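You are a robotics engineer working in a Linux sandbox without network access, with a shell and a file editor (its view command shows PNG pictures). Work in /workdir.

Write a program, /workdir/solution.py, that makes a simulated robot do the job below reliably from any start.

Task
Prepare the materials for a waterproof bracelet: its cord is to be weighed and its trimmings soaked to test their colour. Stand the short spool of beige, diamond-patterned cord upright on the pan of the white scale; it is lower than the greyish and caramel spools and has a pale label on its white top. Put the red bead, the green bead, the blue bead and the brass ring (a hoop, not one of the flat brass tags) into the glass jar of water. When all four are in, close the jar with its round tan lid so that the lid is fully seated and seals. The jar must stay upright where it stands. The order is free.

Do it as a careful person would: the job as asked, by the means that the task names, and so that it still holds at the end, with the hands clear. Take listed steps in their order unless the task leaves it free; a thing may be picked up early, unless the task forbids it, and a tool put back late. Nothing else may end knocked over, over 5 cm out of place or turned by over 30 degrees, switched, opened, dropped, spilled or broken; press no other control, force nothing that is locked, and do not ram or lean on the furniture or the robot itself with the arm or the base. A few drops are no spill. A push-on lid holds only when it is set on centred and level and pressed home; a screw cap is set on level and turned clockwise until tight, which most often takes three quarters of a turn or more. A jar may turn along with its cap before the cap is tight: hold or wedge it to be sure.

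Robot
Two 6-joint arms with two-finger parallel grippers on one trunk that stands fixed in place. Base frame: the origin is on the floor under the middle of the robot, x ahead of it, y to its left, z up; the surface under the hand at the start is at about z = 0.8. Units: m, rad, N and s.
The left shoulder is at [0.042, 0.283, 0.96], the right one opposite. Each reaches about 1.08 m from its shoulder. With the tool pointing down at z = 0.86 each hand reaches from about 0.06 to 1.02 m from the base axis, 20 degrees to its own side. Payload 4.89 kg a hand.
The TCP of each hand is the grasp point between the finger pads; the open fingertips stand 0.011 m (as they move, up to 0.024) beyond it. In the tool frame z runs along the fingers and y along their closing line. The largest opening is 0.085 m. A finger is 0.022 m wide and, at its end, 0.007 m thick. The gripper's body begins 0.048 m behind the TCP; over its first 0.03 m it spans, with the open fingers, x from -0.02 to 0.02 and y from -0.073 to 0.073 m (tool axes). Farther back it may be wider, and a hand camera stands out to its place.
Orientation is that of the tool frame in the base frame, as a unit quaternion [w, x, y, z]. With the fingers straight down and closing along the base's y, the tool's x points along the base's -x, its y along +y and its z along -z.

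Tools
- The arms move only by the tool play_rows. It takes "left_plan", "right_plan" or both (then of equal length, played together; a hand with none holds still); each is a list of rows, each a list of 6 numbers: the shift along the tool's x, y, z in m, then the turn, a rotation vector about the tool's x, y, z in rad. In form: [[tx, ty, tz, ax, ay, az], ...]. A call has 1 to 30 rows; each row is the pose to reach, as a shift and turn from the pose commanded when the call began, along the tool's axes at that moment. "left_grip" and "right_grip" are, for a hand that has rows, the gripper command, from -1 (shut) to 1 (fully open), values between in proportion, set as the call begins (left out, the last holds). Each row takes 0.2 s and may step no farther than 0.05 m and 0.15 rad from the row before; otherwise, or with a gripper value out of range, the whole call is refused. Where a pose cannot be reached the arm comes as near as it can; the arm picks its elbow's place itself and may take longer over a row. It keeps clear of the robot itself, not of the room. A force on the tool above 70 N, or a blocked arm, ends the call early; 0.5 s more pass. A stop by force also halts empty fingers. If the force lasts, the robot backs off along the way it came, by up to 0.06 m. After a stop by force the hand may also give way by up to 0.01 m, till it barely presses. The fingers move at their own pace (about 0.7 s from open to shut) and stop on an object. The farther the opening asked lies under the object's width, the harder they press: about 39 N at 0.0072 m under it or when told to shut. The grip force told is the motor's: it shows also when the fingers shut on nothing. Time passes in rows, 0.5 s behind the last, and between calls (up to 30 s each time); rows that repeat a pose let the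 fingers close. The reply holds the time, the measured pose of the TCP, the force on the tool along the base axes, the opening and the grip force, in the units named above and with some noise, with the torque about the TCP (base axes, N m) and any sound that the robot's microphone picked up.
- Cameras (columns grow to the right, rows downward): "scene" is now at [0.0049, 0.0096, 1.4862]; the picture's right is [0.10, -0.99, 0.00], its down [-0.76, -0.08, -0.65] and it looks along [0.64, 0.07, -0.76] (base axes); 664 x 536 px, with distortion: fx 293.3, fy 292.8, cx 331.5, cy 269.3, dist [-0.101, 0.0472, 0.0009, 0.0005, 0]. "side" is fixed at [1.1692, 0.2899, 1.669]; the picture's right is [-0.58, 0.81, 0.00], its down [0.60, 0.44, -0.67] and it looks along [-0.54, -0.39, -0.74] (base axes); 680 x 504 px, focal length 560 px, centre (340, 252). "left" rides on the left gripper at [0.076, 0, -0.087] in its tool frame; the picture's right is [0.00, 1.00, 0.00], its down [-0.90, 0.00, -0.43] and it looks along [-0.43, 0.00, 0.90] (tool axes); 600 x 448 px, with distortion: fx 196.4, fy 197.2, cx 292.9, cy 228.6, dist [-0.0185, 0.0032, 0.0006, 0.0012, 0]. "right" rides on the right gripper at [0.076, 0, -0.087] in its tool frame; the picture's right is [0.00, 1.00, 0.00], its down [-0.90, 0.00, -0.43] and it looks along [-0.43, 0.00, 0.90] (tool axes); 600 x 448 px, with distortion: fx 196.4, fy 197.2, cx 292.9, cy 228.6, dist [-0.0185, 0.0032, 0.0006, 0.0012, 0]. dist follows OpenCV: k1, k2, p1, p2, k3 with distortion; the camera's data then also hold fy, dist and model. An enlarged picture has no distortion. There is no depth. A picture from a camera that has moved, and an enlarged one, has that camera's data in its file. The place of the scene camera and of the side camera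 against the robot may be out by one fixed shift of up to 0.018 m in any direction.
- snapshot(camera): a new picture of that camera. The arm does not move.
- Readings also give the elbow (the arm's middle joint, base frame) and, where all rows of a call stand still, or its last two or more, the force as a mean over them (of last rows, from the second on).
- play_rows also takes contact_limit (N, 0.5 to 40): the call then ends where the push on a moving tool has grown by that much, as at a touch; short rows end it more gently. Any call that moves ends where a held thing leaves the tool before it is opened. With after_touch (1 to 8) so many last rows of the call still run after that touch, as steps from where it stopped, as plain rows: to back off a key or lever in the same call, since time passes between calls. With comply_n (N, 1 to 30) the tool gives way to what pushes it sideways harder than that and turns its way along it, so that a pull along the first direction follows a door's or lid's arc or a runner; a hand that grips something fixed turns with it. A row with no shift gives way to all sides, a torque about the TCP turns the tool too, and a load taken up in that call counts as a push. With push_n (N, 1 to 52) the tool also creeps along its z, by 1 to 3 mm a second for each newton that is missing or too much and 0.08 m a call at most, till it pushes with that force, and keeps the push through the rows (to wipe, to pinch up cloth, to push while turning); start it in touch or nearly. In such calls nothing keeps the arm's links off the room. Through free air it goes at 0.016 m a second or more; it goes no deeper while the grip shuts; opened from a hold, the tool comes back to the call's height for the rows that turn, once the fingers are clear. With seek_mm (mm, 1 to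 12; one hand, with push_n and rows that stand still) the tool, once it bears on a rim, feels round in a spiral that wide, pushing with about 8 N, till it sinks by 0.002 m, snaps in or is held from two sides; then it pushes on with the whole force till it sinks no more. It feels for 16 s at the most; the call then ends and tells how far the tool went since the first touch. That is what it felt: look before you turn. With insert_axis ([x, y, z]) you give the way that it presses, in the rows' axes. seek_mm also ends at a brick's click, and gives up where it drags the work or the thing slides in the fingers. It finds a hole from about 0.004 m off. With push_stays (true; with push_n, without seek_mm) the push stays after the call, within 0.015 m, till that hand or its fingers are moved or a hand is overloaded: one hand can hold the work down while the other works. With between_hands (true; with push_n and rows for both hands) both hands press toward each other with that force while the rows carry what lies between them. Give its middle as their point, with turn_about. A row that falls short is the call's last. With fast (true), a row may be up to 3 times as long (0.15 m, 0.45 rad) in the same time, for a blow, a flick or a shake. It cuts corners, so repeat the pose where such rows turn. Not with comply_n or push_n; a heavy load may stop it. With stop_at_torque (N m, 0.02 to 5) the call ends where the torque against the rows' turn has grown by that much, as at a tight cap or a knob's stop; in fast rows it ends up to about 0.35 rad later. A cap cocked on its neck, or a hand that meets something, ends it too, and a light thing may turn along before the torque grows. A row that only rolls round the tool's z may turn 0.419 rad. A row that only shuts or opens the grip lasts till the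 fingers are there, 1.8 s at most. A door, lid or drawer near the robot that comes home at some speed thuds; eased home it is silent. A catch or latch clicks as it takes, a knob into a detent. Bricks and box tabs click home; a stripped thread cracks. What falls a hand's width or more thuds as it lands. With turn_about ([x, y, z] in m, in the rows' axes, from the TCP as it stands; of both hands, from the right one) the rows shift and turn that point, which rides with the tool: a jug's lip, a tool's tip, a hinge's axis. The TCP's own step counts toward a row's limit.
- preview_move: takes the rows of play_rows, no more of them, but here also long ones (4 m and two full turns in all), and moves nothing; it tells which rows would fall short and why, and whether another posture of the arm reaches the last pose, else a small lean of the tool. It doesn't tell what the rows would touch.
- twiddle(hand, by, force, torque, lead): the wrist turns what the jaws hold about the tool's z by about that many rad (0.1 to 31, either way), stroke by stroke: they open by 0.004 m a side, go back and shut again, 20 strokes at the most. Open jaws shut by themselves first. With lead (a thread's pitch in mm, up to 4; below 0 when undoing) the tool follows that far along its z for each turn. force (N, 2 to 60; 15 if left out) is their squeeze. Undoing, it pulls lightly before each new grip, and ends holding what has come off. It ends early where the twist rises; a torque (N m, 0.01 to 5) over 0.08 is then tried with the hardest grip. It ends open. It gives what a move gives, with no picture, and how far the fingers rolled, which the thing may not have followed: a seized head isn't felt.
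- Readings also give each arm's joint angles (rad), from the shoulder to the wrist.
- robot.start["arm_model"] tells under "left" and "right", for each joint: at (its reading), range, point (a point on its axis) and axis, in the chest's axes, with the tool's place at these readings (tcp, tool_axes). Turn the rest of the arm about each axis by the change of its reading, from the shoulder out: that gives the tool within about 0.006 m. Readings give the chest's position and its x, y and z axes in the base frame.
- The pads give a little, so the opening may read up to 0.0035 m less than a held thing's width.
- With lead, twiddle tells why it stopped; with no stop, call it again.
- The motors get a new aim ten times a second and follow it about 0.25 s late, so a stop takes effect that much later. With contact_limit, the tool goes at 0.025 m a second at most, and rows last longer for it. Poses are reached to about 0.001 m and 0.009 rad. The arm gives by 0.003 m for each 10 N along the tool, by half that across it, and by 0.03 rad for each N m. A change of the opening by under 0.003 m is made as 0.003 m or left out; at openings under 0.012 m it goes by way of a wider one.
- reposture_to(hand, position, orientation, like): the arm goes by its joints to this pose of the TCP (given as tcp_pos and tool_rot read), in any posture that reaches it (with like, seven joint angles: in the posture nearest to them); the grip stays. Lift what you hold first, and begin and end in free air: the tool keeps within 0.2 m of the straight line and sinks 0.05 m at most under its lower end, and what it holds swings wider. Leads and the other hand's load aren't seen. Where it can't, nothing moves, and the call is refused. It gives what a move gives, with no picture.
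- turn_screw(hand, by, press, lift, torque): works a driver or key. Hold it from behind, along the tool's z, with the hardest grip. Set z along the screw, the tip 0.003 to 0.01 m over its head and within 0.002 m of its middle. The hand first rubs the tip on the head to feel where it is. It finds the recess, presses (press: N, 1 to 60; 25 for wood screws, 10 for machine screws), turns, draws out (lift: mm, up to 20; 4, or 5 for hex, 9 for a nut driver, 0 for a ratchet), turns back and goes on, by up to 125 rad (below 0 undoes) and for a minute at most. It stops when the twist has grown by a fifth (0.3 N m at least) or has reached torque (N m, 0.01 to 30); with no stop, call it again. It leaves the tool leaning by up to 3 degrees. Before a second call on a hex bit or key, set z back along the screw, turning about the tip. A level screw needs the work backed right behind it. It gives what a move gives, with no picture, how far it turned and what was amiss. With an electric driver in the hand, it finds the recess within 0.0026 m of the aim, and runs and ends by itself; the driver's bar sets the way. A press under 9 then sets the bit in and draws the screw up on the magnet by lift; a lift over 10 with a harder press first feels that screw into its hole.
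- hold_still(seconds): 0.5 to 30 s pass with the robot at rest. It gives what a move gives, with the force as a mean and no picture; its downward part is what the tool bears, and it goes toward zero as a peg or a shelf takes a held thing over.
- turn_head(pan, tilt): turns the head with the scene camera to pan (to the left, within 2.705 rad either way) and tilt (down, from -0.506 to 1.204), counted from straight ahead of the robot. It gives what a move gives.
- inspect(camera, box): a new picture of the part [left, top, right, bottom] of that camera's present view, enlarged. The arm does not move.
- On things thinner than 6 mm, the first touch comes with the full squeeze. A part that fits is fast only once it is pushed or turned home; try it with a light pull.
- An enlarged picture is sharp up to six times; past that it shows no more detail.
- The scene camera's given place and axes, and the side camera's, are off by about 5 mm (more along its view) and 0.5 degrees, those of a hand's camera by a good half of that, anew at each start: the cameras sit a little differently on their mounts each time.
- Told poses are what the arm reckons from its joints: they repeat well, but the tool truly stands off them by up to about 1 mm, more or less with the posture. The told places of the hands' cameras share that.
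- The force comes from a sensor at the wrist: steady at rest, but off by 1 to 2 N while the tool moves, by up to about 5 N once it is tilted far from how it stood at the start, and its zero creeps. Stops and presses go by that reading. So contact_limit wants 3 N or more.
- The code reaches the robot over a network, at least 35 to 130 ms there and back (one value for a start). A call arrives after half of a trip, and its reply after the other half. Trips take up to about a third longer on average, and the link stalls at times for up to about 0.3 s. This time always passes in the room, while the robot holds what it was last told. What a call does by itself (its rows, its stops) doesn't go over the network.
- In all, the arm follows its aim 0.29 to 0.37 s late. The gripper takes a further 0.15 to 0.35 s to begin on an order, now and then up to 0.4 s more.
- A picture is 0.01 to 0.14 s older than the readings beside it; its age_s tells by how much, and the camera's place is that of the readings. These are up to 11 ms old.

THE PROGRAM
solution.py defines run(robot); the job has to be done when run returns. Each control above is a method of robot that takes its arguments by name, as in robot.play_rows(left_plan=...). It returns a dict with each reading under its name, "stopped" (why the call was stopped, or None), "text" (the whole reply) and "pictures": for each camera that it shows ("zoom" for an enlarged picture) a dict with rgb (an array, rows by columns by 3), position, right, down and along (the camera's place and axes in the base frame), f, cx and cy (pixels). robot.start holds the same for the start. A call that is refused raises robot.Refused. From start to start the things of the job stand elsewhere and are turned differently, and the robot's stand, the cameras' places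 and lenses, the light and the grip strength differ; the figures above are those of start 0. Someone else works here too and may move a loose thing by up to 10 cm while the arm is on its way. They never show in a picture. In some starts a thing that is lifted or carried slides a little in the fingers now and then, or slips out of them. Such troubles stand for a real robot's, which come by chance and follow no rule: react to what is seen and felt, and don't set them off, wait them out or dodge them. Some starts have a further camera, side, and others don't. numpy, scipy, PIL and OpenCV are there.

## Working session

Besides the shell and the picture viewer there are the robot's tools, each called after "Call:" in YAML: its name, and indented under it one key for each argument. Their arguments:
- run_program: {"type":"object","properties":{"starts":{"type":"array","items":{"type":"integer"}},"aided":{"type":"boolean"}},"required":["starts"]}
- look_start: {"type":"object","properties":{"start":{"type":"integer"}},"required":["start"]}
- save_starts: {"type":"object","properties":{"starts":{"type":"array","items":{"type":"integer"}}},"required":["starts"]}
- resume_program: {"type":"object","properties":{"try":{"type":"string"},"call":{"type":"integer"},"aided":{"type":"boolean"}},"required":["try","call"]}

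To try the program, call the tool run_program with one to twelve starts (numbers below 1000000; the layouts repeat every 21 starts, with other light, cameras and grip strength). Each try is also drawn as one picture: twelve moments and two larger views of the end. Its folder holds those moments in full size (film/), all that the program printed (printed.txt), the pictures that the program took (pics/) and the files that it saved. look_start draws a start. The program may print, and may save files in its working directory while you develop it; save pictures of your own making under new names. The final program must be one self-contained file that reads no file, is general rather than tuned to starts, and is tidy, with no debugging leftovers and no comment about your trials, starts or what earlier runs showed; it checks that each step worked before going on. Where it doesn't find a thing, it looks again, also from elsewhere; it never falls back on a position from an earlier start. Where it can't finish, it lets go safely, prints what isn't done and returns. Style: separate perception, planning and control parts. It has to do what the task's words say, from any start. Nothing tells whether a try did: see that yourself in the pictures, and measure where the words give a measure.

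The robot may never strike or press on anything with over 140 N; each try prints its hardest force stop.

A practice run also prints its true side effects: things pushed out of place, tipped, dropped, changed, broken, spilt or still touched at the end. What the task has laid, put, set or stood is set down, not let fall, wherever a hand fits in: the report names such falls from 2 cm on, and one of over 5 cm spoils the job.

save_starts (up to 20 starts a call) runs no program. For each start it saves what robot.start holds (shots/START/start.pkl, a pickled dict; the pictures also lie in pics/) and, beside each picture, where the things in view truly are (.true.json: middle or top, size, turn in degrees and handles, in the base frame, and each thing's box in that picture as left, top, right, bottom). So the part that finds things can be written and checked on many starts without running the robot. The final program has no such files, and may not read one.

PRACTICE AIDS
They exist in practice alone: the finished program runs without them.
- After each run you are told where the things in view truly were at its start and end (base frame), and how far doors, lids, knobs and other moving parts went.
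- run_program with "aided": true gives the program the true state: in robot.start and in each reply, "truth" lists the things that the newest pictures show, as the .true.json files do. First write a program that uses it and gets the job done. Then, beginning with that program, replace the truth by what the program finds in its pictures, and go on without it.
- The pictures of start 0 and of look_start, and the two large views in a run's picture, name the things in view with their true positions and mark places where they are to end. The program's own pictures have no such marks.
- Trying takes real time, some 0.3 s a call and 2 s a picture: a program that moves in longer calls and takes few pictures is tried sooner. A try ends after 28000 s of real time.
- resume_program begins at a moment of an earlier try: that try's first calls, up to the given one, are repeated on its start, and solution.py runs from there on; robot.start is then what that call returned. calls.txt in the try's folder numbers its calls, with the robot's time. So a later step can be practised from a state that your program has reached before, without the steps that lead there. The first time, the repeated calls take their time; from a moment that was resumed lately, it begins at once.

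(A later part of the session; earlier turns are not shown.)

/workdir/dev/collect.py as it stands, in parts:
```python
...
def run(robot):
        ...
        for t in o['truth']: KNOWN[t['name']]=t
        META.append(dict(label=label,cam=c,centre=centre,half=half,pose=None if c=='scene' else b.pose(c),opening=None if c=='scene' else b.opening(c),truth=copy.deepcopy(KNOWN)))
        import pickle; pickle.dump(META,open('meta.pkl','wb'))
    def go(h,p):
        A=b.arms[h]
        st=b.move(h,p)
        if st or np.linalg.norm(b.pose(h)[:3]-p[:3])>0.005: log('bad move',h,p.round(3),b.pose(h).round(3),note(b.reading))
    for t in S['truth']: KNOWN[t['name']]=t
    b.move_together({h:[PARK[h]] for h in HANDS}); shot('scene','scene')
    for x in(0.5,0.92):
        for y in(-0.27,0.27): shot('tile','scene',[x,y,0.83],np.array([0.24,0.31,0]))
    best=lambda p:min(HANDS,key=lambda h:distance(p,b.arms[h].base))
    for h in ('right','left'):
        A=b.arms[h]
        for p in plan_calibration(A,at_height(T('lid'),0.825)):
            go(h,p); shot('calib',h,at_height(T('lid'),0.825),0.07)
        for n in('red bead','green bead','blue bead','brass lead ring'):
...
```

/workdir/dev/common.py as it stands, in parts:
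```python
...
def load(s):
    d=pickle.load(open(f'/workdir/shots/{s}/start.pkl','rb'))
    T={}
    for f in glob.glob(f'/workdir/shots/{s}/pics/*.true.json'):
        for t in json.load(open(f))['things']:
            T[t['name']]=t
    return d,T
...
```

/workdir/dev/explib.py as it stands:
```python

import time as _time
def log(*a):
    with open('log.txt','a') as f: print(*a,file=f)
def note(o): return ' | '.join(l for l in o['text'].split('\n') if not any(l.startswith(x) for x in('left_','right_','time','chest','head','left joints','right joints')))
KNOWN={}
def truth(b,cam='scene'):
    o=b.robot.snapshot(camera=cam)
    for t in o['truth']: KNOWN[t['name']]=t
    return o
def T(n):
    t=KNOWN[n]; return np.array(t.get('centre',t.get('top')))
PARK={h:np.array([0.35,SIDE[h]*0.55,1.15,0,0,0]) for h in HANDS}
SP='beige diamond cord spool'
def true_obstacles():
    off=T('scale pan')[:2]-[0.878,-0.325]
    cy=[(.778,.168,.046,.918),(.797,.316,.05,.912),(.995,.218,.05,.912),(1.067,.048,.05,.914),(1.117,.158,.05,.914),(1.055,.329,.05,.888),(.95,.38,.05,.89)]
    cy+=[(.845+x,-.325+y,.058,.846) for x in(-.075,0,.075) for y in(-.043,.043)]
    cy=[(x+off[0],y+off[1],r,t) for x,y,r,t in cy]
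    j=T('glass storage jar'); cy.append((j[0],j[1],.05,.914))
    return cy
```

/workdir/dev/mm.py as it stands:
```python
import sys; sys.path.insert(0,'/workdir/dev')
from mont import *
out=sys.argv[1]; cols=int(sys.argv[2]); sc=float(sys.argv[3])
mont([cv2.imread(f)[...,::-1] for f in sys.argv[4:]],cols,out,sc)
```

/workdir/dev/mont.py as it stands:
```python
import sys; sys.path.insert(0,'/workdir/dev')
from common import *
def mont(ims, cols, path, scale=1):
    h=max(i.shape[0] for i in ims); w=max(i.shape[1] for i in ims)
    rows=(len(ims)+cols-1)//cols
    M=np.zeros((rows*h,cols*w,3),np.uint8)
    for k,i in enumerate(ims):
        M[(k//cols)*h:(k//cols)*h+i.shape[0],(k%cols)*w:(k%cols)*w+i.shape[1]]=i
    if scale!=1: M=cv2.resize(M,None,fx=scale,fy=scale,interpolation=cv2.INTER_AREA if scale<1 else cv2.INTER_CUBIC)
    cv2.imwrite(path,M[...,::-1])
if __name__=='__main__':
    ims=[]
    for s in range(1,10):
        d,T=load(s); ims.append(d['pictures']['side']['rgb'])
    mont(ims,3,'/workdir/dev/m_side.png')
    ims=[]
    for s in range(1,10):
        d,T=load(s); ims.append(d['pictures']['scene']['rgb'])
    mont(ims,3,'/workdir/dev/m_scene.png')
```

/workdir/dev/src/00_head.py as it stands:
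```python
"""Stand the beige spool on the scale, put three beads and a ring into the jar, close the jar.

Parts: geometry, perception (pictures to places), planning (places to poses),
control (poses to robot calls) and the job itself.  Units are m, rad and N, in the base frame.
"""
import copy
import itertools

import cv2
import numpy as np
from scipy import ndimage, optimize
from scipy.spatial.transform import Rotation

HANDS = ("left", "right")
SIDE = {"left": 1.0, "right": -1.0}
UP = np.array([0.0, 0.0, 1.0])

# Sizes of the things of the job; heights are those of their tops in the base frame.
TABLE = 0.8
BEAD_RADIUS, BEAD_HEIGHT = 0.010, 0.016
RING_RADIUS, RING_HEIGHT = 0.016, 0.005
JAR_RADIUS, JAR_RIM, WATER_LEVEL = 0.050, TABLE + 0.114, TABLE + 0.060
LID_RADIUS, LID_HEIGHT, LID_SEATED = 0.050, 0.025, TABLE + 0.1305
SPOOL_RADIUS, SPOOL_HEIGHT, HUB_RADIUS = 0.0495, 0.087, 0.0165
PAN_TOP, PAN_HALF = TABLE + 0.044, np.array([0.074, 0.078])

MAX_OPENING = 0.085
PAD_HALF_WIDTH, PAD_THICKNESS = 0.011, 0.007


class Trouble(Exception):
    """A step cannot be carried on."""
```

Call:
run_program:
  starts: [0,1,2,3,4,5,6,7,8,9,10,11]
  aided: true

```text
start 0: the program ran to its end; ended at 72 s after 44 calls; force stops 0; side effects: none; picture: runs/015_start0/film.png
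truly, at the start (base frame, m): beige diamond cord spool middle [0.932, 0.063, 0.843], turned 60.0 degrees; scale pan top [0.878, -0.325, 0.844], turned -90.0 degrees; red bead middle [0.643, 0.202, 0.808], turned 12.0 degrees; glass storage jar middle [0.802, -0.097, 0.857], turned -65.0 degrees; green bead middle [0.591, 0.26, 0.808], turned -47.0 degrees; blue bead middle [0.586, -0.125, 0.808], turned -160.0 degrees; brass lead ring middle [0.499, -0.134, 0.802], turned 22.0 degrees; pink camouflage cord spool middle [0.778, 0.168, 0.859], turned -63.0 degrees; lid middle [0.6, -0.23, 0.813], turned -90.0 degrees; white cord spool middle [0.797, 0.316, 0.856], turned -90.0 degrees
truly, at the end (base frame, m): beige diamond cord spool middle [0.932, 0.063, 0.843], turned 60.0 degrees; scale pan top [0.878, -0.325, 0.844], turned -90.0 degrees; red bead middle [0.643, 0.202, 0.808], turned 12.0 degrees; glass storage jar middle [0.802, -0.097, 0.857], turned -65.0 degrees; green bead middle [0.591, 0.26, 0.808], turned -47.0 degrees; blue bead middle [0.586, -0.125, 0.808], turned -160.0 degrees; brass lead ring middle [0.499, -0.134, 0.802], turned 22.0 degrees
truly, parts that move: scale's ON key slides from 0 (shut) to 4 (open) mm: -0 at the start, -0 to -0 on the way, -0 at the end; scale's ZERO key slides from 0 (shut) to 4 (open) mm: -0 at the start, -0 to -0 on the way, -0 at the end; scale's gram and metre key slides from 0 (shut) to 4 (open) mm: -0 at the start, -0 to -0 on the way, -0 at the end; scale pan slides from -2 (shut) to 8 (open) mm: -0 at the start, -0 to -0 on the way, -0 at the end; sealer's switch slides from 0 (shut) to 16 (open) mm: 0 at the start, 0 to 0 on the way, 0 at the end; sealer's wire guard turns from 0 (shut) to 105 (open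) degrees: -0 at the start, -0 to -0 on the way, -0 at the end; jig's thumb screw turns from 0 (shut) to 90 (open) degrees: 0 at the start, 0 to 0 on the way, 0 at the end

start 1: the program ran to its end; ended at 72 s after 43 calls; force stops 0; side effects: none; picture: runs/015_start1/film.png
truly, at the start (base frame, m): beige diamond cord spool middle [0.871, 0.109, 0.843], turned -81.0 degrees; scale pan top [0.828, -0.325, 0.844], turned -90.0 degrees; red bead middle [0.451, 0.333, 0.808], turned -95.0 degrees; glass storage jar middle [0.834, -0.045, 0.857], turned -12.0 degrees; green bead middle [0.671, 0.417, 0.808], turned 148.0 degrees; blue bead middle [0.648, -0.098, 0.808], turned 30.0 degrees; brass lead ring middle [0.518, -0.025, 0.802], turned -149.0 degrees; lid middle [0.55, -0.23, 0.813], turned -90.0 degrees; scale's ON key middle [0.713, -0.335, 0.838], slid to -0.0 (shut 0.0, open 0.004); scale's ZERO key middle [0.713, -0.363, 0.838], slid to -0.0 (shut 0.0, open 0.004)
truly, at the end (base frame, m): beige diamond cord spool middle [0.871, 0.109, 0.843], turned -81.0 degrees; scale pan top [0.828, -0.325, 0.844], turned -90.0 degrees; red bead middle [0.451, 0.333, 0.808], turned -95.0 degrees; glass storage jar middle [0.834, -0.045, 0.857], turned -12.0 degrees; green bead middle [0.671, 0.417, 0.808], turned 148.0 degrees; blue bead middle [0.648, -0.098, 0.808], turned 30.0 degrees; brass lead ring middle [0.518, -0.025, 0.802], turned -149.0 degrees
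truly, parts that move: scale's ON key slides from 0 (shut) to 4 (open) mm: -0 at the start, -0 to -0 on the way, -0 at the end; scale's ZERO key slides from 0 (shut) to 4 (open) mm: -0 at the start, -0 to -0 on the way, -0 at the end; scale's gram and metre key slides from 0 (shut) to 4 (open) mm: -0 at the start, -0 to -0 on the way, -0 at the end; scale pan slides from -2 (shut) to 8 (open) mm: -0 at the start, -0 to -0 on the way, -0 at the end; sealer's switch slides from 0 (shut) to 16 (open) mm: 0 at the start, 0 to 0 on the way, 0 at the end; sealer's wire guard turns from 0 (shut) to 105 (open) degrees: -0 at the start, -0 to -0 on the way, -0 at the end; jig's thumb screw turns from 0 (shut) to 90 (open) degrees: 0 at the start, 0 to 0 on the way, 0 at the end

start 2: the program ran to its end; ended at 69 s after 44 calls; force stops 0; side effects: none; picture: runs/015_start2/film.png
truly, at the start (base frame, m): beige diamond cord spool middle [0.922, 0.085, 0.843], turned -82.0 degrees; scale pan top [0.878, -0.325, 0.844], turned -90.0 degrees; red bead middle [0.518, 0.247, 0.808], turned 68.0 degrees; glass storage jar middle [0.566, -0.106, 0.857], turned -96.0 degrees; green bead middle [0.547, 0.069, 0.808], turned 98.0 degrees; blue bead middle [0.543, 0.166, 0.808], turned -20.0 degrees; brass lead ring middle [0.676, 0.072, 0.802], turned -65.0 degrees; pink camouflage cord spool middle [0.778, 0.168, 0.859], turned -63.0 degrees; lid middle [0.6, -0.23, 0.813], turned -90.0 degrees; white cord spool middle [0.797, 0.316, 0.856], turned -90.0 degrees
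truly, at the end (base frame, m): beige diamond cord spool middle [0.922, 0.085, 0.843], turned -82.0 degrees; scale pan top [0.878, -0.325, 0.844], turned -90.0 degrees; red bead middle [0.518, 0.247, 0.808], turned 68.0 degrees; glass storage jar middle [0.566, -0.106, 0.857], turned -96.0 degrees; green bead middle [0.547, 0.069, 0.808], turned 98.0 degrees; blue bead middle [0.543, 0.166, 0.808], turned -20.0 degrees; brass lead ring middle [0.676, 0.072, 0.802], turned -65.0 degrees
truly, parts that move: scale's ON key slides from 0 (shut) to 4 (open) mm: -0 at the start, -0 to -0 on the way, -0 at the end; scale's ZERO key slides from 0 (shut) to 4 (open) mm: -0 at the start, -0 to -0 on the way, -0 at the end; scale's gram and metre key slides from 0 (shut) to 4 (open) mm: -0 at the start, -0 to -0 on the way, -0 at the end; scale pan slides from -2 (shut) to 8 (open) mm: -0 at the start, -0 to -0 on the way, -0 at the end; sealer's switch slides from 0 (shut) to 16 (open) mm: 0 at the start, 0 to 0 on the way, 0 at the end; sealer's wire guard turns from 0 (shut) to 105 (open) degrees: -0 at the start, -0 to -0 on the way, -0 at the end; jig's thumb screw turns from 0 (shut) to 90 (open) degrees: 0 at the start, 0 to 0 on the way, 0 at the end

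start 3: the program ran to its end; ended at 71 s after 44 calls; force stops 0; side effects: none; picture: runs/015_start3/film.png
truly, at the start (base frame, m): beige diamond cord spool middle [0.871, 0.059, 0.843], turned -81.0 degrees; scale pan top [0.828, -0.375, 0.844], turned -90.0 degrees; red bead middle [0.636, 0.158, 0.808], turned -76.0 degrees; glass storage jar middle [0.73, -0.135, 0.857], turned 110.0 degrees; green bead middle [0.476, 0.319, 0.808], turned -138.0 degrees; blue bead middle [0.391, 0.084, 0.808], turned 99.0 degrees; brass lead ring middle [0.405, -0.162, 0.802], turned -102.0 degrees; lid middle [0.55, -0.28, 0.813], turned -90.0 degrees; scale's ON key middle [0.713, -0.385, 0.838], slid to -0.0 (shut 0.0, open 0.004); scale's ZERO key middle [0.713, -0.413, 0.838], slid to -0.0 (shut 0.0, open 0.004); scale's gram and metre key middle [0.713, -0.441, 0.838], slid to -0.0 (shut 0.0, open 0.004); scale pan middle [0.828, -0.375, 0.841], slid to -0.0 (shut -0.002, open 0.008); cord scale middle [0.795, -0.375, 0.815], turned -90.0 degrees; pink camouflage cord spool middle [0.728, 0.118, 0.859], turned -63.0 degrees
truly, at the end (base frame, m): beige diamond cord spool middle [0.871, 0.059, 0.843], turned -81.0 degrees; scale pan top [0.828, -0.375, 0.844], turned -90.0 degrees; red bead middle [0.636, 0.158, 0.808], turned -76.0 degrees; glass storage jar middle [0.73, -0.135, 0.857], turned 110.0 degrees; green bead middle [0.476, 0.319, 0.808], turned -138.0 degrees; blue bead middle [0.391, 0.084, 0.808], turned 99.0 degrees; brass lead ring middle [0.405, -0.162, 0.802], turned -102.0 degrees
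truly, parts that move: scale's ON key slides from 0 (shut) to 4 (open) mm: -0 at the start, -0 to -0 on the way, -0 at the end; scale's ZERO key slides from 0 (shut) to 4 (open) mm: -0 at the start, -0 to -0 on the way, -0 at the end; scale's gram and metre key slides from 0 (shut) to 4 (open) mm: -0 at the start, -0 to -0 on the way, -0 at the end; scale pan slides from -2 (shut) to 8 (open) mm: -0 at the start, -0 to -0 on the way, -0 at the end; sealer's switch slides from 0 (shut) to 16 (open) mm: 0 at the start, 0 to 0 on the way, 0 at the end; sealer's wire guard turns from 0 (shut) to 105 (open) degrees: -0 at the start, -0 to -0 on the way, -0 at the end; jig's thumb screw turns from 0 (shut) to 90 (open) degrees: 0 at the start, 0 to 0 on the way, 0 at the end

start 4: the program ran to its end; ended at 69 s after 41 calls; force stops 0; side effects: none; picture: runs/015_start4/film.png
truly, at the start (base frame, m): beige diamond cord spool middle [0.96, -0.009, 0.843], turned -93.0 degrees; scale pan top [0.928, -0.375, 0.844], turned -90.0 degrees; red bead middle [0.519, 0.062, 0.808], turned 132.0 degrees; glass storage jar middle [0.819, -0.161, 0.857], turned 47.0 degrees; green bead middle [0.607, 0.38, 0.808], turned -151.0 degrees; blue bead middle [0.588, 0.138, 0.808], turned 49.0 degrees; brass lead ring middle [0.612, -0.012, 0.802], turned 67.0 degrees; lid middle [0.65, -0.28, 0.813], turned -90.0 degrees; pink camouflage cord spool middle [0.828, 0.118, 0.859], turned -63.0 degrees; white cord spool middle [0.847, 0.266, 0.856], turned -90.0 degrees
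truly, at the end (base frame, m): beige diamond cord spool middle [0.96, -0.009, 0.843], turned -93.0 degrees; scale pan top [0.928, -0.375, 0.844], turned -90.0 degrees; red bead middle [0.519, 0.062, 0.808], turned 132.0 degrees; glass storage jar middle [0.819, -0.161, 0.857], turned 47.0 degrees; green bead middle [0.607, 0.38, 0.808], turned -151.0 degrees; blue bead middle [0.588, 0.138, 0.808], turned 49.0 degrees; brass lead ring middle [0.612, -0.012, 0.802], turned 67.0 degrees
truly, parts that move: scale's ON key slides from 0 (shut) to 4 (open) mm: -0 at the start, -0 to -0 on the way, -0 at the end; scale's ZERO key slides from 0 (shut) to 4 (open) mm: -0 at the start, -0 to -0 on the way, -0 at the end; scale's gram and metre key slides from 0 (shut) to 4 (open) mm: -0 at the start, -0 to -0 on the way, -0 at the end; scale pan slides from -2 (shut) to 8 (open) mm: -0 at the start, -0 to -0 on the way, -0 at the end; sealer's switch slides from 0 (shut) to 16 (open) mm: 0 at the start, 0 to 0 on the way, 0 at the end; sealer's wire guard turns from 0 (shut) to 105 (open) degrees: -0 at the start, -0 to -0 on the way, -0 at the end; jig's thumb screw turns from 0 (shut) to 90 (open) degrees: 0 at the start, 0 to 0 on the way, 0 at the end

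start 5: the program ran to its end; ended at 73 s after 44 calls; force stops 0; side effects: none; picture: runs/015_start5/film.png
truly, at the start (base frame, m): beige diamond cord spool middle [0.876, 0.111, 0.843], turned 0.0 degrees; scale pan top [0.828, -0.275, 0.844], turned -90.0 degrees; red bead middle [0.555, 0.296, 0.808], turned 11.0 degrees; glass storage jar middle [0.604, -0.032, 0.857], turned 155.0 degrees; green bead middle [0.614, 0.295, 0.808], turned -49.0 degrees; blue bead middle [0.403, -0.12, 0.808], turned -18.0 degrees; brass lead ring middle [0.396, 0.056, 0.802], turned 120.0 degrees; pink camouflage cord spool middle [0.728, 0.218, 0.859], turned -63.0 degrees; white cord spool middle [0.747, 0.366, 0.856], turned -90.0 degrees; lid middle [0.55, -0.18, 0.813], turned -90.0 degrees; pink camouflage cord end middle [0.784, 0.222, 0.804]; scale's ON key middle [0.713, -0.285, 0.838], slid to -0.0 (shut 0.0, open 0.004)
truly, at the end (base frame, m): beige diamond cord spool middle [0.876, 0.111, 0.843], turned 0.0 degrees; scale pan top [0.828, -0.275, 0.844], turned -90.0 degrees; red bead middle [0.555, 0.296, 0.808], turned 11.0 degrees; glass storage jar middle [0.604, -0.032, 0.857], turned 155.0 degrees; green bead middle [0.614, 0.295, 0.808], turned -49.0 degrees; blue bead middle [0.403, -0.12, 0.808], turned -18.0 degrees; brass lead ring middle [0.396, 0.056, 0.802], turned 120.0 degrees
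truly, parts that move: scale's ON key slides from 0 (shut) to 4 (open) mm: -0 at the start, -0 to -0 on the way, -0 at the end; scale's ZERO key slides from 0 (shut) to 4 (open) mm: -0 at the start, -0 to -0 on the way, -0 at the end; scale's gram and metre key slides from 0 (shut) to 4 (open) mm: -0 at the start, -0 to -0 on the way, -0 at the end; scale pan slides from -2 (shut) to 8 (open) mm: -0 at the start, -0 to -0 on the way, -0 at the end; sealer's switch slides from 0 (shut) to 16 (open) mm: 0 at the start, 0 to 0 on the way, 0 at the end; sealer's wire guard turns from 0 (shut) to 105 (open) degrees: -0 at the start, -0 to -0 on the way, -0 at the end; jig's thumb screw turns from 0 (shut) to 90 (open) degrees: 0 at the start, 0 to 0 on the way, 0 at the end

start 6: the program ran to its end; ended at 72 s after 44 calls; force stops 0; side effects: none; picture: runs/015_start6/film.png
truly, at the start (base frame, m): beige diamond cord spool middle [0.887, 0.14, 0.843], turned -82.0 degrees; scale pan top [0.829, -0.225, 0.844], turned -90.0 degrees; red bead middle [0.405, 0.05, 0.808], turned 55.0 degrees; glass storage jar middle [0.649, 0.101, 0.857], turned -116.0 degrees; green bead middle [0.556, 0.467, 0.808], turned -14.0 degrees; blue bead middle [0.487, 0.102, 0.808], turned -154.0 degrees; brass lead ring middle [0.484, 0.021, 0.802], turned 134.0 degrees; pink camouflage cord spool middle [0.728, 0.268, 0.859], turned -63.0 degrees; lid middle [0.55, -0.13, 0.813], turned -90.0 degrees
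truly, at the end (base frame, m): beige diamond cord spool middle [0.887, 0.14, 0.843], turned -82.0 degrees; scale pan top [0.829, -0.225, 0.844], turned -90.0 degrees; red bead middle [0.405, 0.05, 0.808], turned 55.0 degrees; glass storage jar middle [0.649, 0.101, 0.857], turned -116.0 degrees; green bead middle [0.556, 0.467, 0.808], turned -14.0 degrees; blue bead middle [0.487, 0.102, 0.808], turned -154.0 degrees; brass lead ring middle [0.484, 0.021, 0.802], turned 134.0 degrees
truly, parts that move: scale's ON key slides from 0 (shut) to 4 (open) mm: -0 at the start, -0 to -0 on the way, -0 at the end; scale's ZERO key slides from 0 (shut) to 4 (open) mm: -0 at the start, -0 to -0 on the way, -0 at the end; scale's gram and metre key slides from 0 (shut) to 4 (open) mm: -0 at the start, -0 to -0 on the way, -0 at the end; scale pan slides from -2 (shut) to 8 (open) mm: -0 at the start, -0 to -0 on the way, -0 at the end; sealer's switch slides from 0 (shut) to 16 (open) mm: 0 at the start, 0 to 0 on the way, 0 at the end; sealer's wire guard turns from 0 (shut) to 105 (open) degrees: -0 at the start, -0 to -0 on the way, -0 at the end; jig's thumb screw turns from 0 (shut) to 90 (open) degrees: 0 at the start, 0 to 0 on the way, 0 at the end

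start 7: the program ran to its end; ended at 67 s after 44 calls; force stops 0; side effects: none; picture: runs/015_start7/film.png
truly, at the start (base frame, m): beige diamond cord spool middle [0.94, 0.165, 0.843], turned 79.0 degrees; scale pan top [0.878, -0.225, 0.844], turned -90.0 degrees; red bead middle [0.501, 0.212, 0.808], turned -127.0 degrees; glass storage jar middle [0.772, 0.05, 0.857], turned -69.0 degrees; green bead middle [0.487, 0.463, 0.808], turned -41.0 degrees; blue bead middle [0.533, 0.171, 0.808], turned -165.0 degrees; brass lead ring middle [0.596, -0.043, 0.802], turned -125.0 degrees; lid middle [0.6, -0.13, 0.813], turned -90.0 degrees; pink camouflage cord spool middle [0.778, 0.268, 0.859], turned -63.0 degrees
truly, at the end (base frame, m): beige diamond cord spool middle [0.94, 0.165, 0.843], turned 79.0 degrees; scale pan top [0.878, -0.225, 0.844], turned -90.0 degrees; red bead middle [0.501, 0.212, 0.808], turned -127.0 degrees; glass storage jar middle [0.772, 0.05, 0.857], turned -69.0 degrees; green bead middle [0.487, 0.463, 0.808], turned -41.0 degrees; blue bead middle [0.533, 0.171, 0.808], turned -165.0 degrees; brass lead ring middle [0.596, -0.043, 0.802], turned -125.0 degrees
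truly, parts that move: scale's ON key slides from 0 (shut) to 4 (open) mm: -0 at the start, -0 to -0 on the way, -0 at the end; scale's ZERO key slides from 0 (shut) to 4 (open) mm: -0 at the start, -0 to -0 on the way, -0 at the end; scale's gram and metre key slides from 0 (shut) to 4 (open) mm: -0 at the start, -0 to -0 on the way, -0 at the end; scale pan slides from -2 (shut) to 8 (open) mm: -0 at the start, -0 to -0 on the way, -0 at the end; sealer's switch slides from 0 (shut) to 16 (open) mm: 0 at the start, 0 to 0 on the way, 0 at the end; sealer's wire guard turns from 0 (shut) to 105 (open) degrees: -0 at the start, -0 to -0 on the way, -0 at the end; jig's thumb screw turns from 0 (shut) to 90 (open) degrees: 0 at the start, 0 to 0 on the way, 0 at the end

start 8: the program ran to its end; ended at 72 s after 43 calls; force stops 0; side effects: none; picture: runs/015_start8/film.png
truly, at the start (base frame, m): beige diamond cord spool middle [0.869, 0.179, 0.845], turned -77.0 degrees; scale pan top [0.829, -0.225, 0.844], turned -90.0 degrees; red bead middle [0.476, 0.471, 0.808], turned 127.0 degrees; glass storage jar middle [0.584, -0.001, 0.857], turned -93.0 degrees; green bead middle [0.554, 0.459, 0.808], turned 151.0 degrees; blue bead middle [0.504, 0.229, 0.808], turned -113.0 degrees; brass lead ring middle [0.419, 0.225, 0.802], turned -104.0 degrees; lid middle [0.55, -0.13, 0.813], turned -90.0 degrees; pink camouflage cord spool middle [0.728, 0.268, 0.859], turned -63.0 degrees; white cord spool middle [0.747, 0.416, 0.856], turned -90.0 degrees; scale's ON key middle [0.713, -0.235, 0.838], slid to -0.0 (shut 0.0, open 0.004); scale's ZERO key middle [0.713, -0.263, 0.838], slid to -0.0 (shut 0.0, open 0.004)
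truly, at the end (base frame, m): beige diamond cord spool middle [0.869, 0.179, 0.845], turned -77.0 degrees; scale pan top [0.829, -0.225, 0.844], turned -90.0 degrees; red bead middle [0.476, 0.471, 0.808], turned 127.0 degrees; glass storage jar middle [0.584, -0.001, 0.857], turned -93.0 degrees; green bead middle [0.554, 0.459, 0.808], turned 151.0 degrees; blue bead middle [0.504, 0.229, 0.808], turned -113.0 degrees; brass lead ring middle [0.419, 0.225, 0.802], turned -104.0 degrees
truly, parts that move: scale's ON key slides from 0 (shut) to 4 (open) mm: -0 at the start, -0 to -0 on the way, -0 at the end; scale's ZERO key slides from 0 (shut) to 4 (open) mm: -0 at the start, -0 to -0 on the way, -0 at the end; scale's gram and metre key slides from 0 (shut) to 4 (open) mm: -0 at the start, -0 to -0 on the way, -0 at the end; scale pan slides from -2 (shut) to 8 (open) mm: -0 at the start, -0 to -0 on the way, -0 at the end; sealer's switch slides from 0 (shut) to 16 (open) mm: 0 at the start, 0 to 0 on the way, 0 at the end; sealer's wire guard turns from 0 (shut) to 105 (open) degrees: -0 at the start, -0 to -0 on the way, -0 at the end; jig's thumb screw turns from 0 (shut) to 90 (open) degrees: 0 at the start, 0 to 0 on the way, 0 at the end

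start 9: the program ran to its end; ended at 68 s after 43 calls; force stops 0; side effects: none; picture: runs/015_start9/film.png
truly, at the start (base frame, m): beige diamond cord spool middle [0.871, 0.209, 0.843], turned -81.0 degrees; scale pan top [0.829, -0.225, 0.844], turned -90.0 degrees; red bead middle [0.425, 0.321, 0.808], turned 91.0 degrees; glass storage jar middle [0.672, 0.098, 0.857], turned -92.0 degrees; green bead middle [0.482, 0.171, 0.808], turned -179.0 degrees; blue bead middle [0.584, 0.193, 0.808], turned 128.0 degrees; brass lead ring middle [0.491, -0.222, 0.802], turned -16.0 degrees; pink camouflage cord spool middle [0.728, 0.268, 0.859], turned -63.0 degrees; white cord spool middle [0.747, 0.416, 0.856], turned -90.0 degrees; lid middle [0.55, -0.13, 0.813], turned -90.0 degrees; pink camouflage cord end middle [0.784, 0.272, 0.804]
truly, at the end (base frame, m): beige diamond cord spool middle [0.871, 0.209, 0.843], turned -81.0 degrees; scale pan top [0.829, -0.225, 0.844], turned -90.0 degrees; red bead middle [0.425, 0.321, 0.808], turned 91.0 degrees; glass storage jar middle [0.672, 0.098, 0.857], turned -92.0 degrees; green bead middle [0.482, 0.171, 0.808], turned -179.0 degrees; blue bead middle [0.584, 0.193, 0.808], turned 128.0 degrees; brass lead ring middle [0.491, -0.222, 0.802], turned -16.0 degrees
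truly, parts that move: scale's ON key slides from 0 (shut) to 4 (open) mm: -0 at the start, -0 to -0 on the way, -0 at the end; scale's ZERO key slides from 0 (shut) to 4 (open) mm: -0 at the start, -0 to -0 on the way, -0 at the end; scale's gram and metre key slides from 0 (shut) to 4 (open) mm: -0 at the start, -0 to -0 on the way, -0 at the end; scale pan slides from -2 (shut) to 8 (open) mm: -0 at the start, -0 to -0 on the way, -0 at the end; sealer's switch slides from 0 (shut) to 16 (open) mm: 0 at the start, 0 to 0 on the way, 0 at the end; sealer's wire guard turns from 0 (shut) to 105 (open) degrees: -0 at the start, -0 to -0 on the way, -0 at the end; jig's thumb screw turns from 0 (shut) to 90 (open) degrees: 0 at the start, 0 to 0 on the way, 0 at the end

start 10: the program ran to its end; ended at 68 s after 43 calls; force stops 0; side effects: none; picture: runs/015_start10/film.png
truly, at the start (base frame, m): beige diamond cord spool middle [0.822, 0.093, 0.843], turned -174.0 degrees; scale pan top [0.779, -0.275, 0.844], turned -90.0 degrees; red bead middle [0.337, -0.001, 0.808], turned 14.0 degrees; glass storage jar middle [0.527, 0.16, 0.857], turned -130.0 degrees; green bead middle [0.371, 0.227, 0.808], turned -168.0 degrees; blue bead middle [0.373, 0.155, 0.808], turned -106.0 degrees; brass lead ring middle [0.345, -0.156, 0.802], turned -83.0 degrees; lid middle [0.5, -0.18, 0.813], turned -90.0 degrees; pink camouflage cord spool middle [0.678, 0.218, 0.859], turned -63.0 degrees; scale's ON key middle [0.663, -0.285, 0.838], slid to -0.0 (shut 0.0, open 0.004); scale's ZERO key middle [0.663, -0.313, 0.838], slid to -0.0 (shut 0.0, open 0.004); scale's gram and metre key middle [0.663, -0.341, 0.838], slid to -0.0 (shut 0.0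, open 0.004); white cord spool middle [0.697, 0.366, 0.856], turned -90.0 degrees; scale pan middle [0.779, -0.275, 0.841], slid to -0.0 (shut -0.002, open 0.008); cord scale middle [0.745, -0.275, 0.815], turned -90.0 degrees; pink camouflage cord end middle [0.734, 0.222, 0.804]
truly, at the end (base frame, m): beige diamond cord spool middle [0.822, 0.093, 0.843], turned -174.0 degrees; scale pan top [0.779, -0.275, 0.844], turned -90.0 degrees; red bead middle [0.337, -0.001, 0.808], turned 14.0 degrees; glass storage jar middle [0.527, 0.16, 0.857], turned -130.0 degrees; green bead middle [0.371, 0.227, 0.808], turned -168.0 degrees; blue bead middle [0.373, 0.155, 0.808], turned -106.0 degrees; brass lead ring middle [0.345, -0.156, 0.802], turned -83.0 degrees; sealer's switch middle [0.682, -0.554, 0.858], slid to 0.0 (shut 0.0, open 0.016)
truly, parts that move: scale's ON key slides from 0 (shut) to 4 (open) mm: -0 at the start, -0 to -0 on the way, -0 at the end; scale's ZERO key slides from 0 (shut) to 4 (open) mm: -0 at the start, -0 to -0 on the way, -0 at the end; scale's gram and metre key slides from 0 (shut) to 4 (open) mm: -0 at the start, -0 to -0 on the way, -0 at the end; scale pan slides from -2 (shut) to 8 (open) mm: -0 at the start, -0 to -0 on the way, -0 at the end; sealer's switch slides from 0 (shut) to 16 (open) mm: 0 at the start, 0 to 0 on the way, 0 at the end; sealer's wire guard turns from 0 (shut) to 105 (open) degrees: -0 at the start, -0 to -0 on the way, -0 at the end; jig's thumb screw turns from 0 (shut) to 90 (open) degrees: 0 at the start, 0 to 0 on the way, 0 at the end

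start 11: the program crashed; ended at 4 s after 6 calls; force stops 0; side effects: none; picture: runs/015_start11/film.png
truly, at the start (base frame, m): beige diamond cord spool middle [0.871, 0.209, 0.843], turned -81.0 degrees; scale pan top [0.828, -0.225, 0.844], turned -90.0 degrees; red bead middle [0.433, 0.063, 0.808], turned -151.0 degrees; glass storage jar middle [0.609, 0.113, 0.857], turned -70.0 degrees; green bead middle [0.381, 0.368, 0.808], turned -81.0 degrees; blue bead middle [0.587, -0.051, 0.808], turned -107.0 degrees; brass lead ring middle [0.637, -0.061, 0.802], turned 146.0 degrees; pink camouflage cord spool middle [0.728, 0.268, 0.859], turned -63.0 degrees; white cord spool middle [0.747, 0.416, 0.856], turned -90.0 degrees
truly, at the end (base frame, m): beige diamond cord spool middle [0.871, 0.209, 0.843], turned -81.0 degrees; scale pan top [0.828, -0.225, 0.844], turned -90.0 degrees; red bead middle [0.433, 0.063, 0.808], turned -151.0 degrees; glass storage jar middle [0.609, 0.113, 0.857], turned -70.0 degrees; green bead middle [0.381, 0.368, 0.808], turned -81.0 degrees; blue bead middle [0.587, -0.051, 0.808], turned -107.0 degrees; brass lead ring middle [0.637, -0.061, 0.802], turned 146.0 degrees
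Traceback (most recent call last):
  File "solution.py", line 418, in run
    for p in plan_calibration(A,at_height(T('lid'),0.825)):
                                          ~^^^^^^^
  File "solution.py", line 383, in T
    t=KNOWN[n]; return np.array(t.get('centre',t.get('top')))
      ~~~~~^^^
KeyError: 'lid'
```

```bash
cd /workdir; for d in runs/015*; do echo $d $(cut -c1-260 $d/log.txt); done
```

```text
runs/015_start0 71.9
runs/015_start1 72.4
runs/015_start10 67.8
runs/015_start11
runs/015_start2 68.8
runs/015_start3 71.3
runs/015_start4 68.6
runs/015_start5 73.2
runs/015_start6 72.4
runs/015_start7 66.7
runs/015_start8 71.9
runs/015_start9 68.4cut: runs/015_start11/log.txt: No such file or directory
```

```bash
cd /workdir; ls runs/015_start11/pics/*.png | xargs -n1 basename | tr '\n' ' '; python3 dev/mm.py dev/a.png 3 0.8 $(ls runs/015_start11/pics/*.png | tail -5) runs/015_start11/pics/000_right.png
```

```text
000_left.png 000_right.png 000_scene.png 000_side.png 002_scene.png 003_zoom.png 004_zoom.png 005_zoom.png 006_zoom.png 
```

View /workdir/dev/a.png

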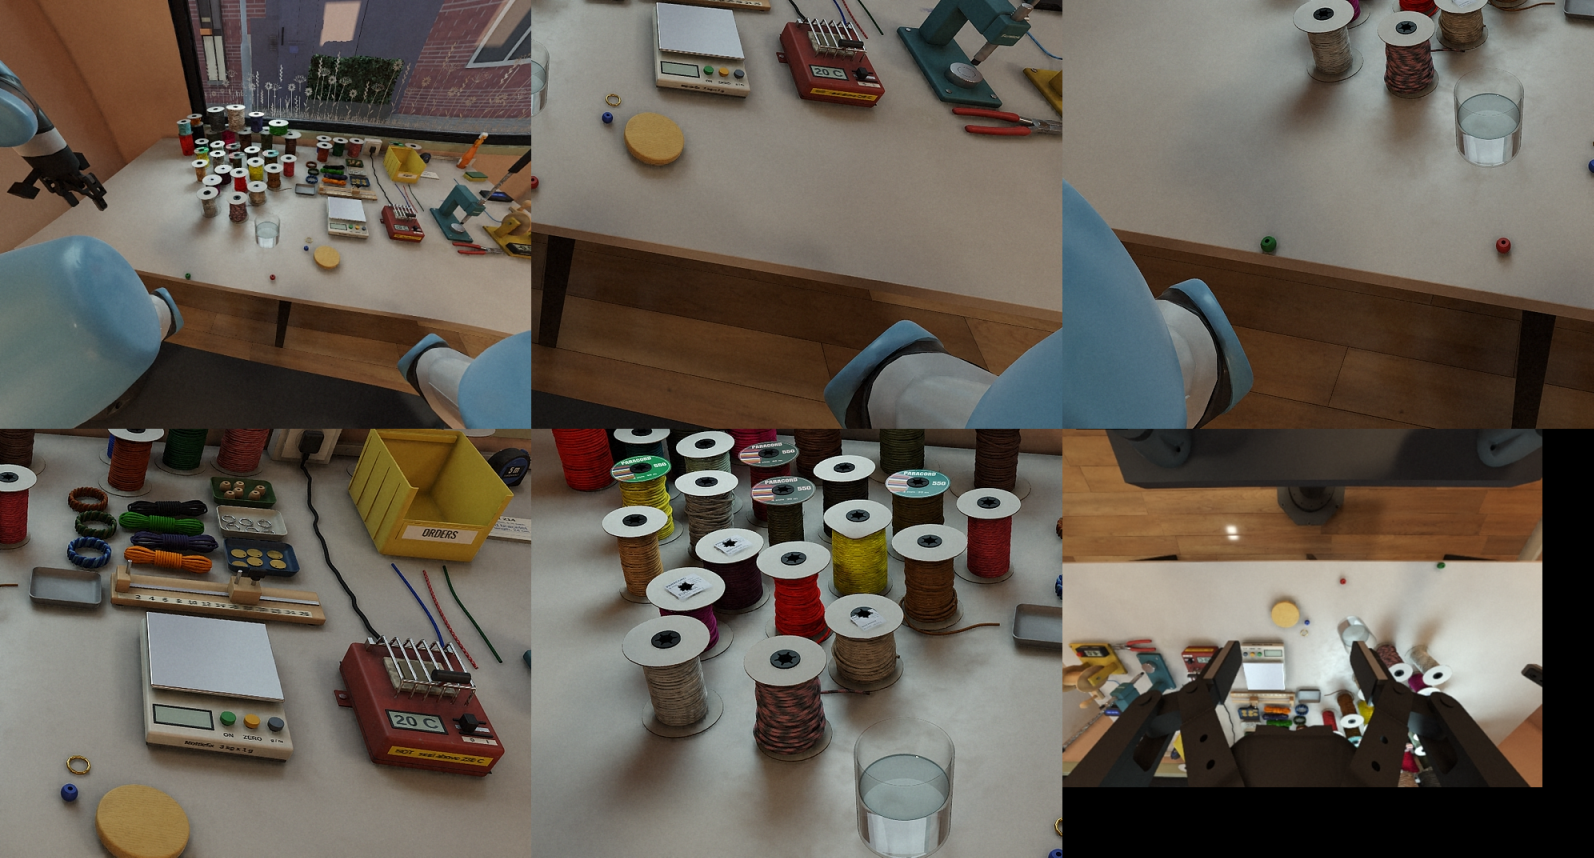

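```bash
cd /workdir/dev && sed -i 's/\[0.35,SIDE\[h\]\*0.55,1.15,0,0,0\]/[0.48,SIDE[h]*0.58,1.17,0,0,0]/' explib.py && sed -i "s/^    b.move_together({h:\[PARK\[h\]\] for h in HANDS}); shot('scene','scene')/    KNOWN.setdefault('lid',dict(centre=(T('scale pan')+[-0.278,0.095,-0.031]).tolist()))\n&/" collect.py && python3 build.py 00_head.py 10_geometry.py 20_camera.py 30_planning.py 40_control.py /workdir/dev/explib.py /workdir/dev/collect.py && grep -n "setdefault" ../solution.py; cd /workdir; python3 - <<'E'
import glob,pickle,os,sys
sys.path.insert(0,'dev')
from common import *
from mont import mont
d='runs/015_start1'
M=pickle.load(open(d+'/meta.pkl','rb')); F=[f for f in sorted(glob.glob(d+'/pics/*.png')) if '/000_' not in f]
print([m['label'] for m in M],len(F))
os.system('python3 dev/mm.py dev/a.png 5 0.55 '+' '.join(F[5:]))
E
```

```text
412:    KNOWN.setdefault('lid',dict(centre=(T('scale pan')+[-0.278,0.095,-0.031]).tolist()))
['scene', 'tile', 'tile', 'tile', 'tile', 'calib', 'calib', 'calib', 'calib', 'blue bead', 'brass lead ring', 'jar', 'scale', 'calib', 'calib', 'calib', 'calib', 'red bead', 'green bead', 'spools', 'spool', 'spools2'] 22
```

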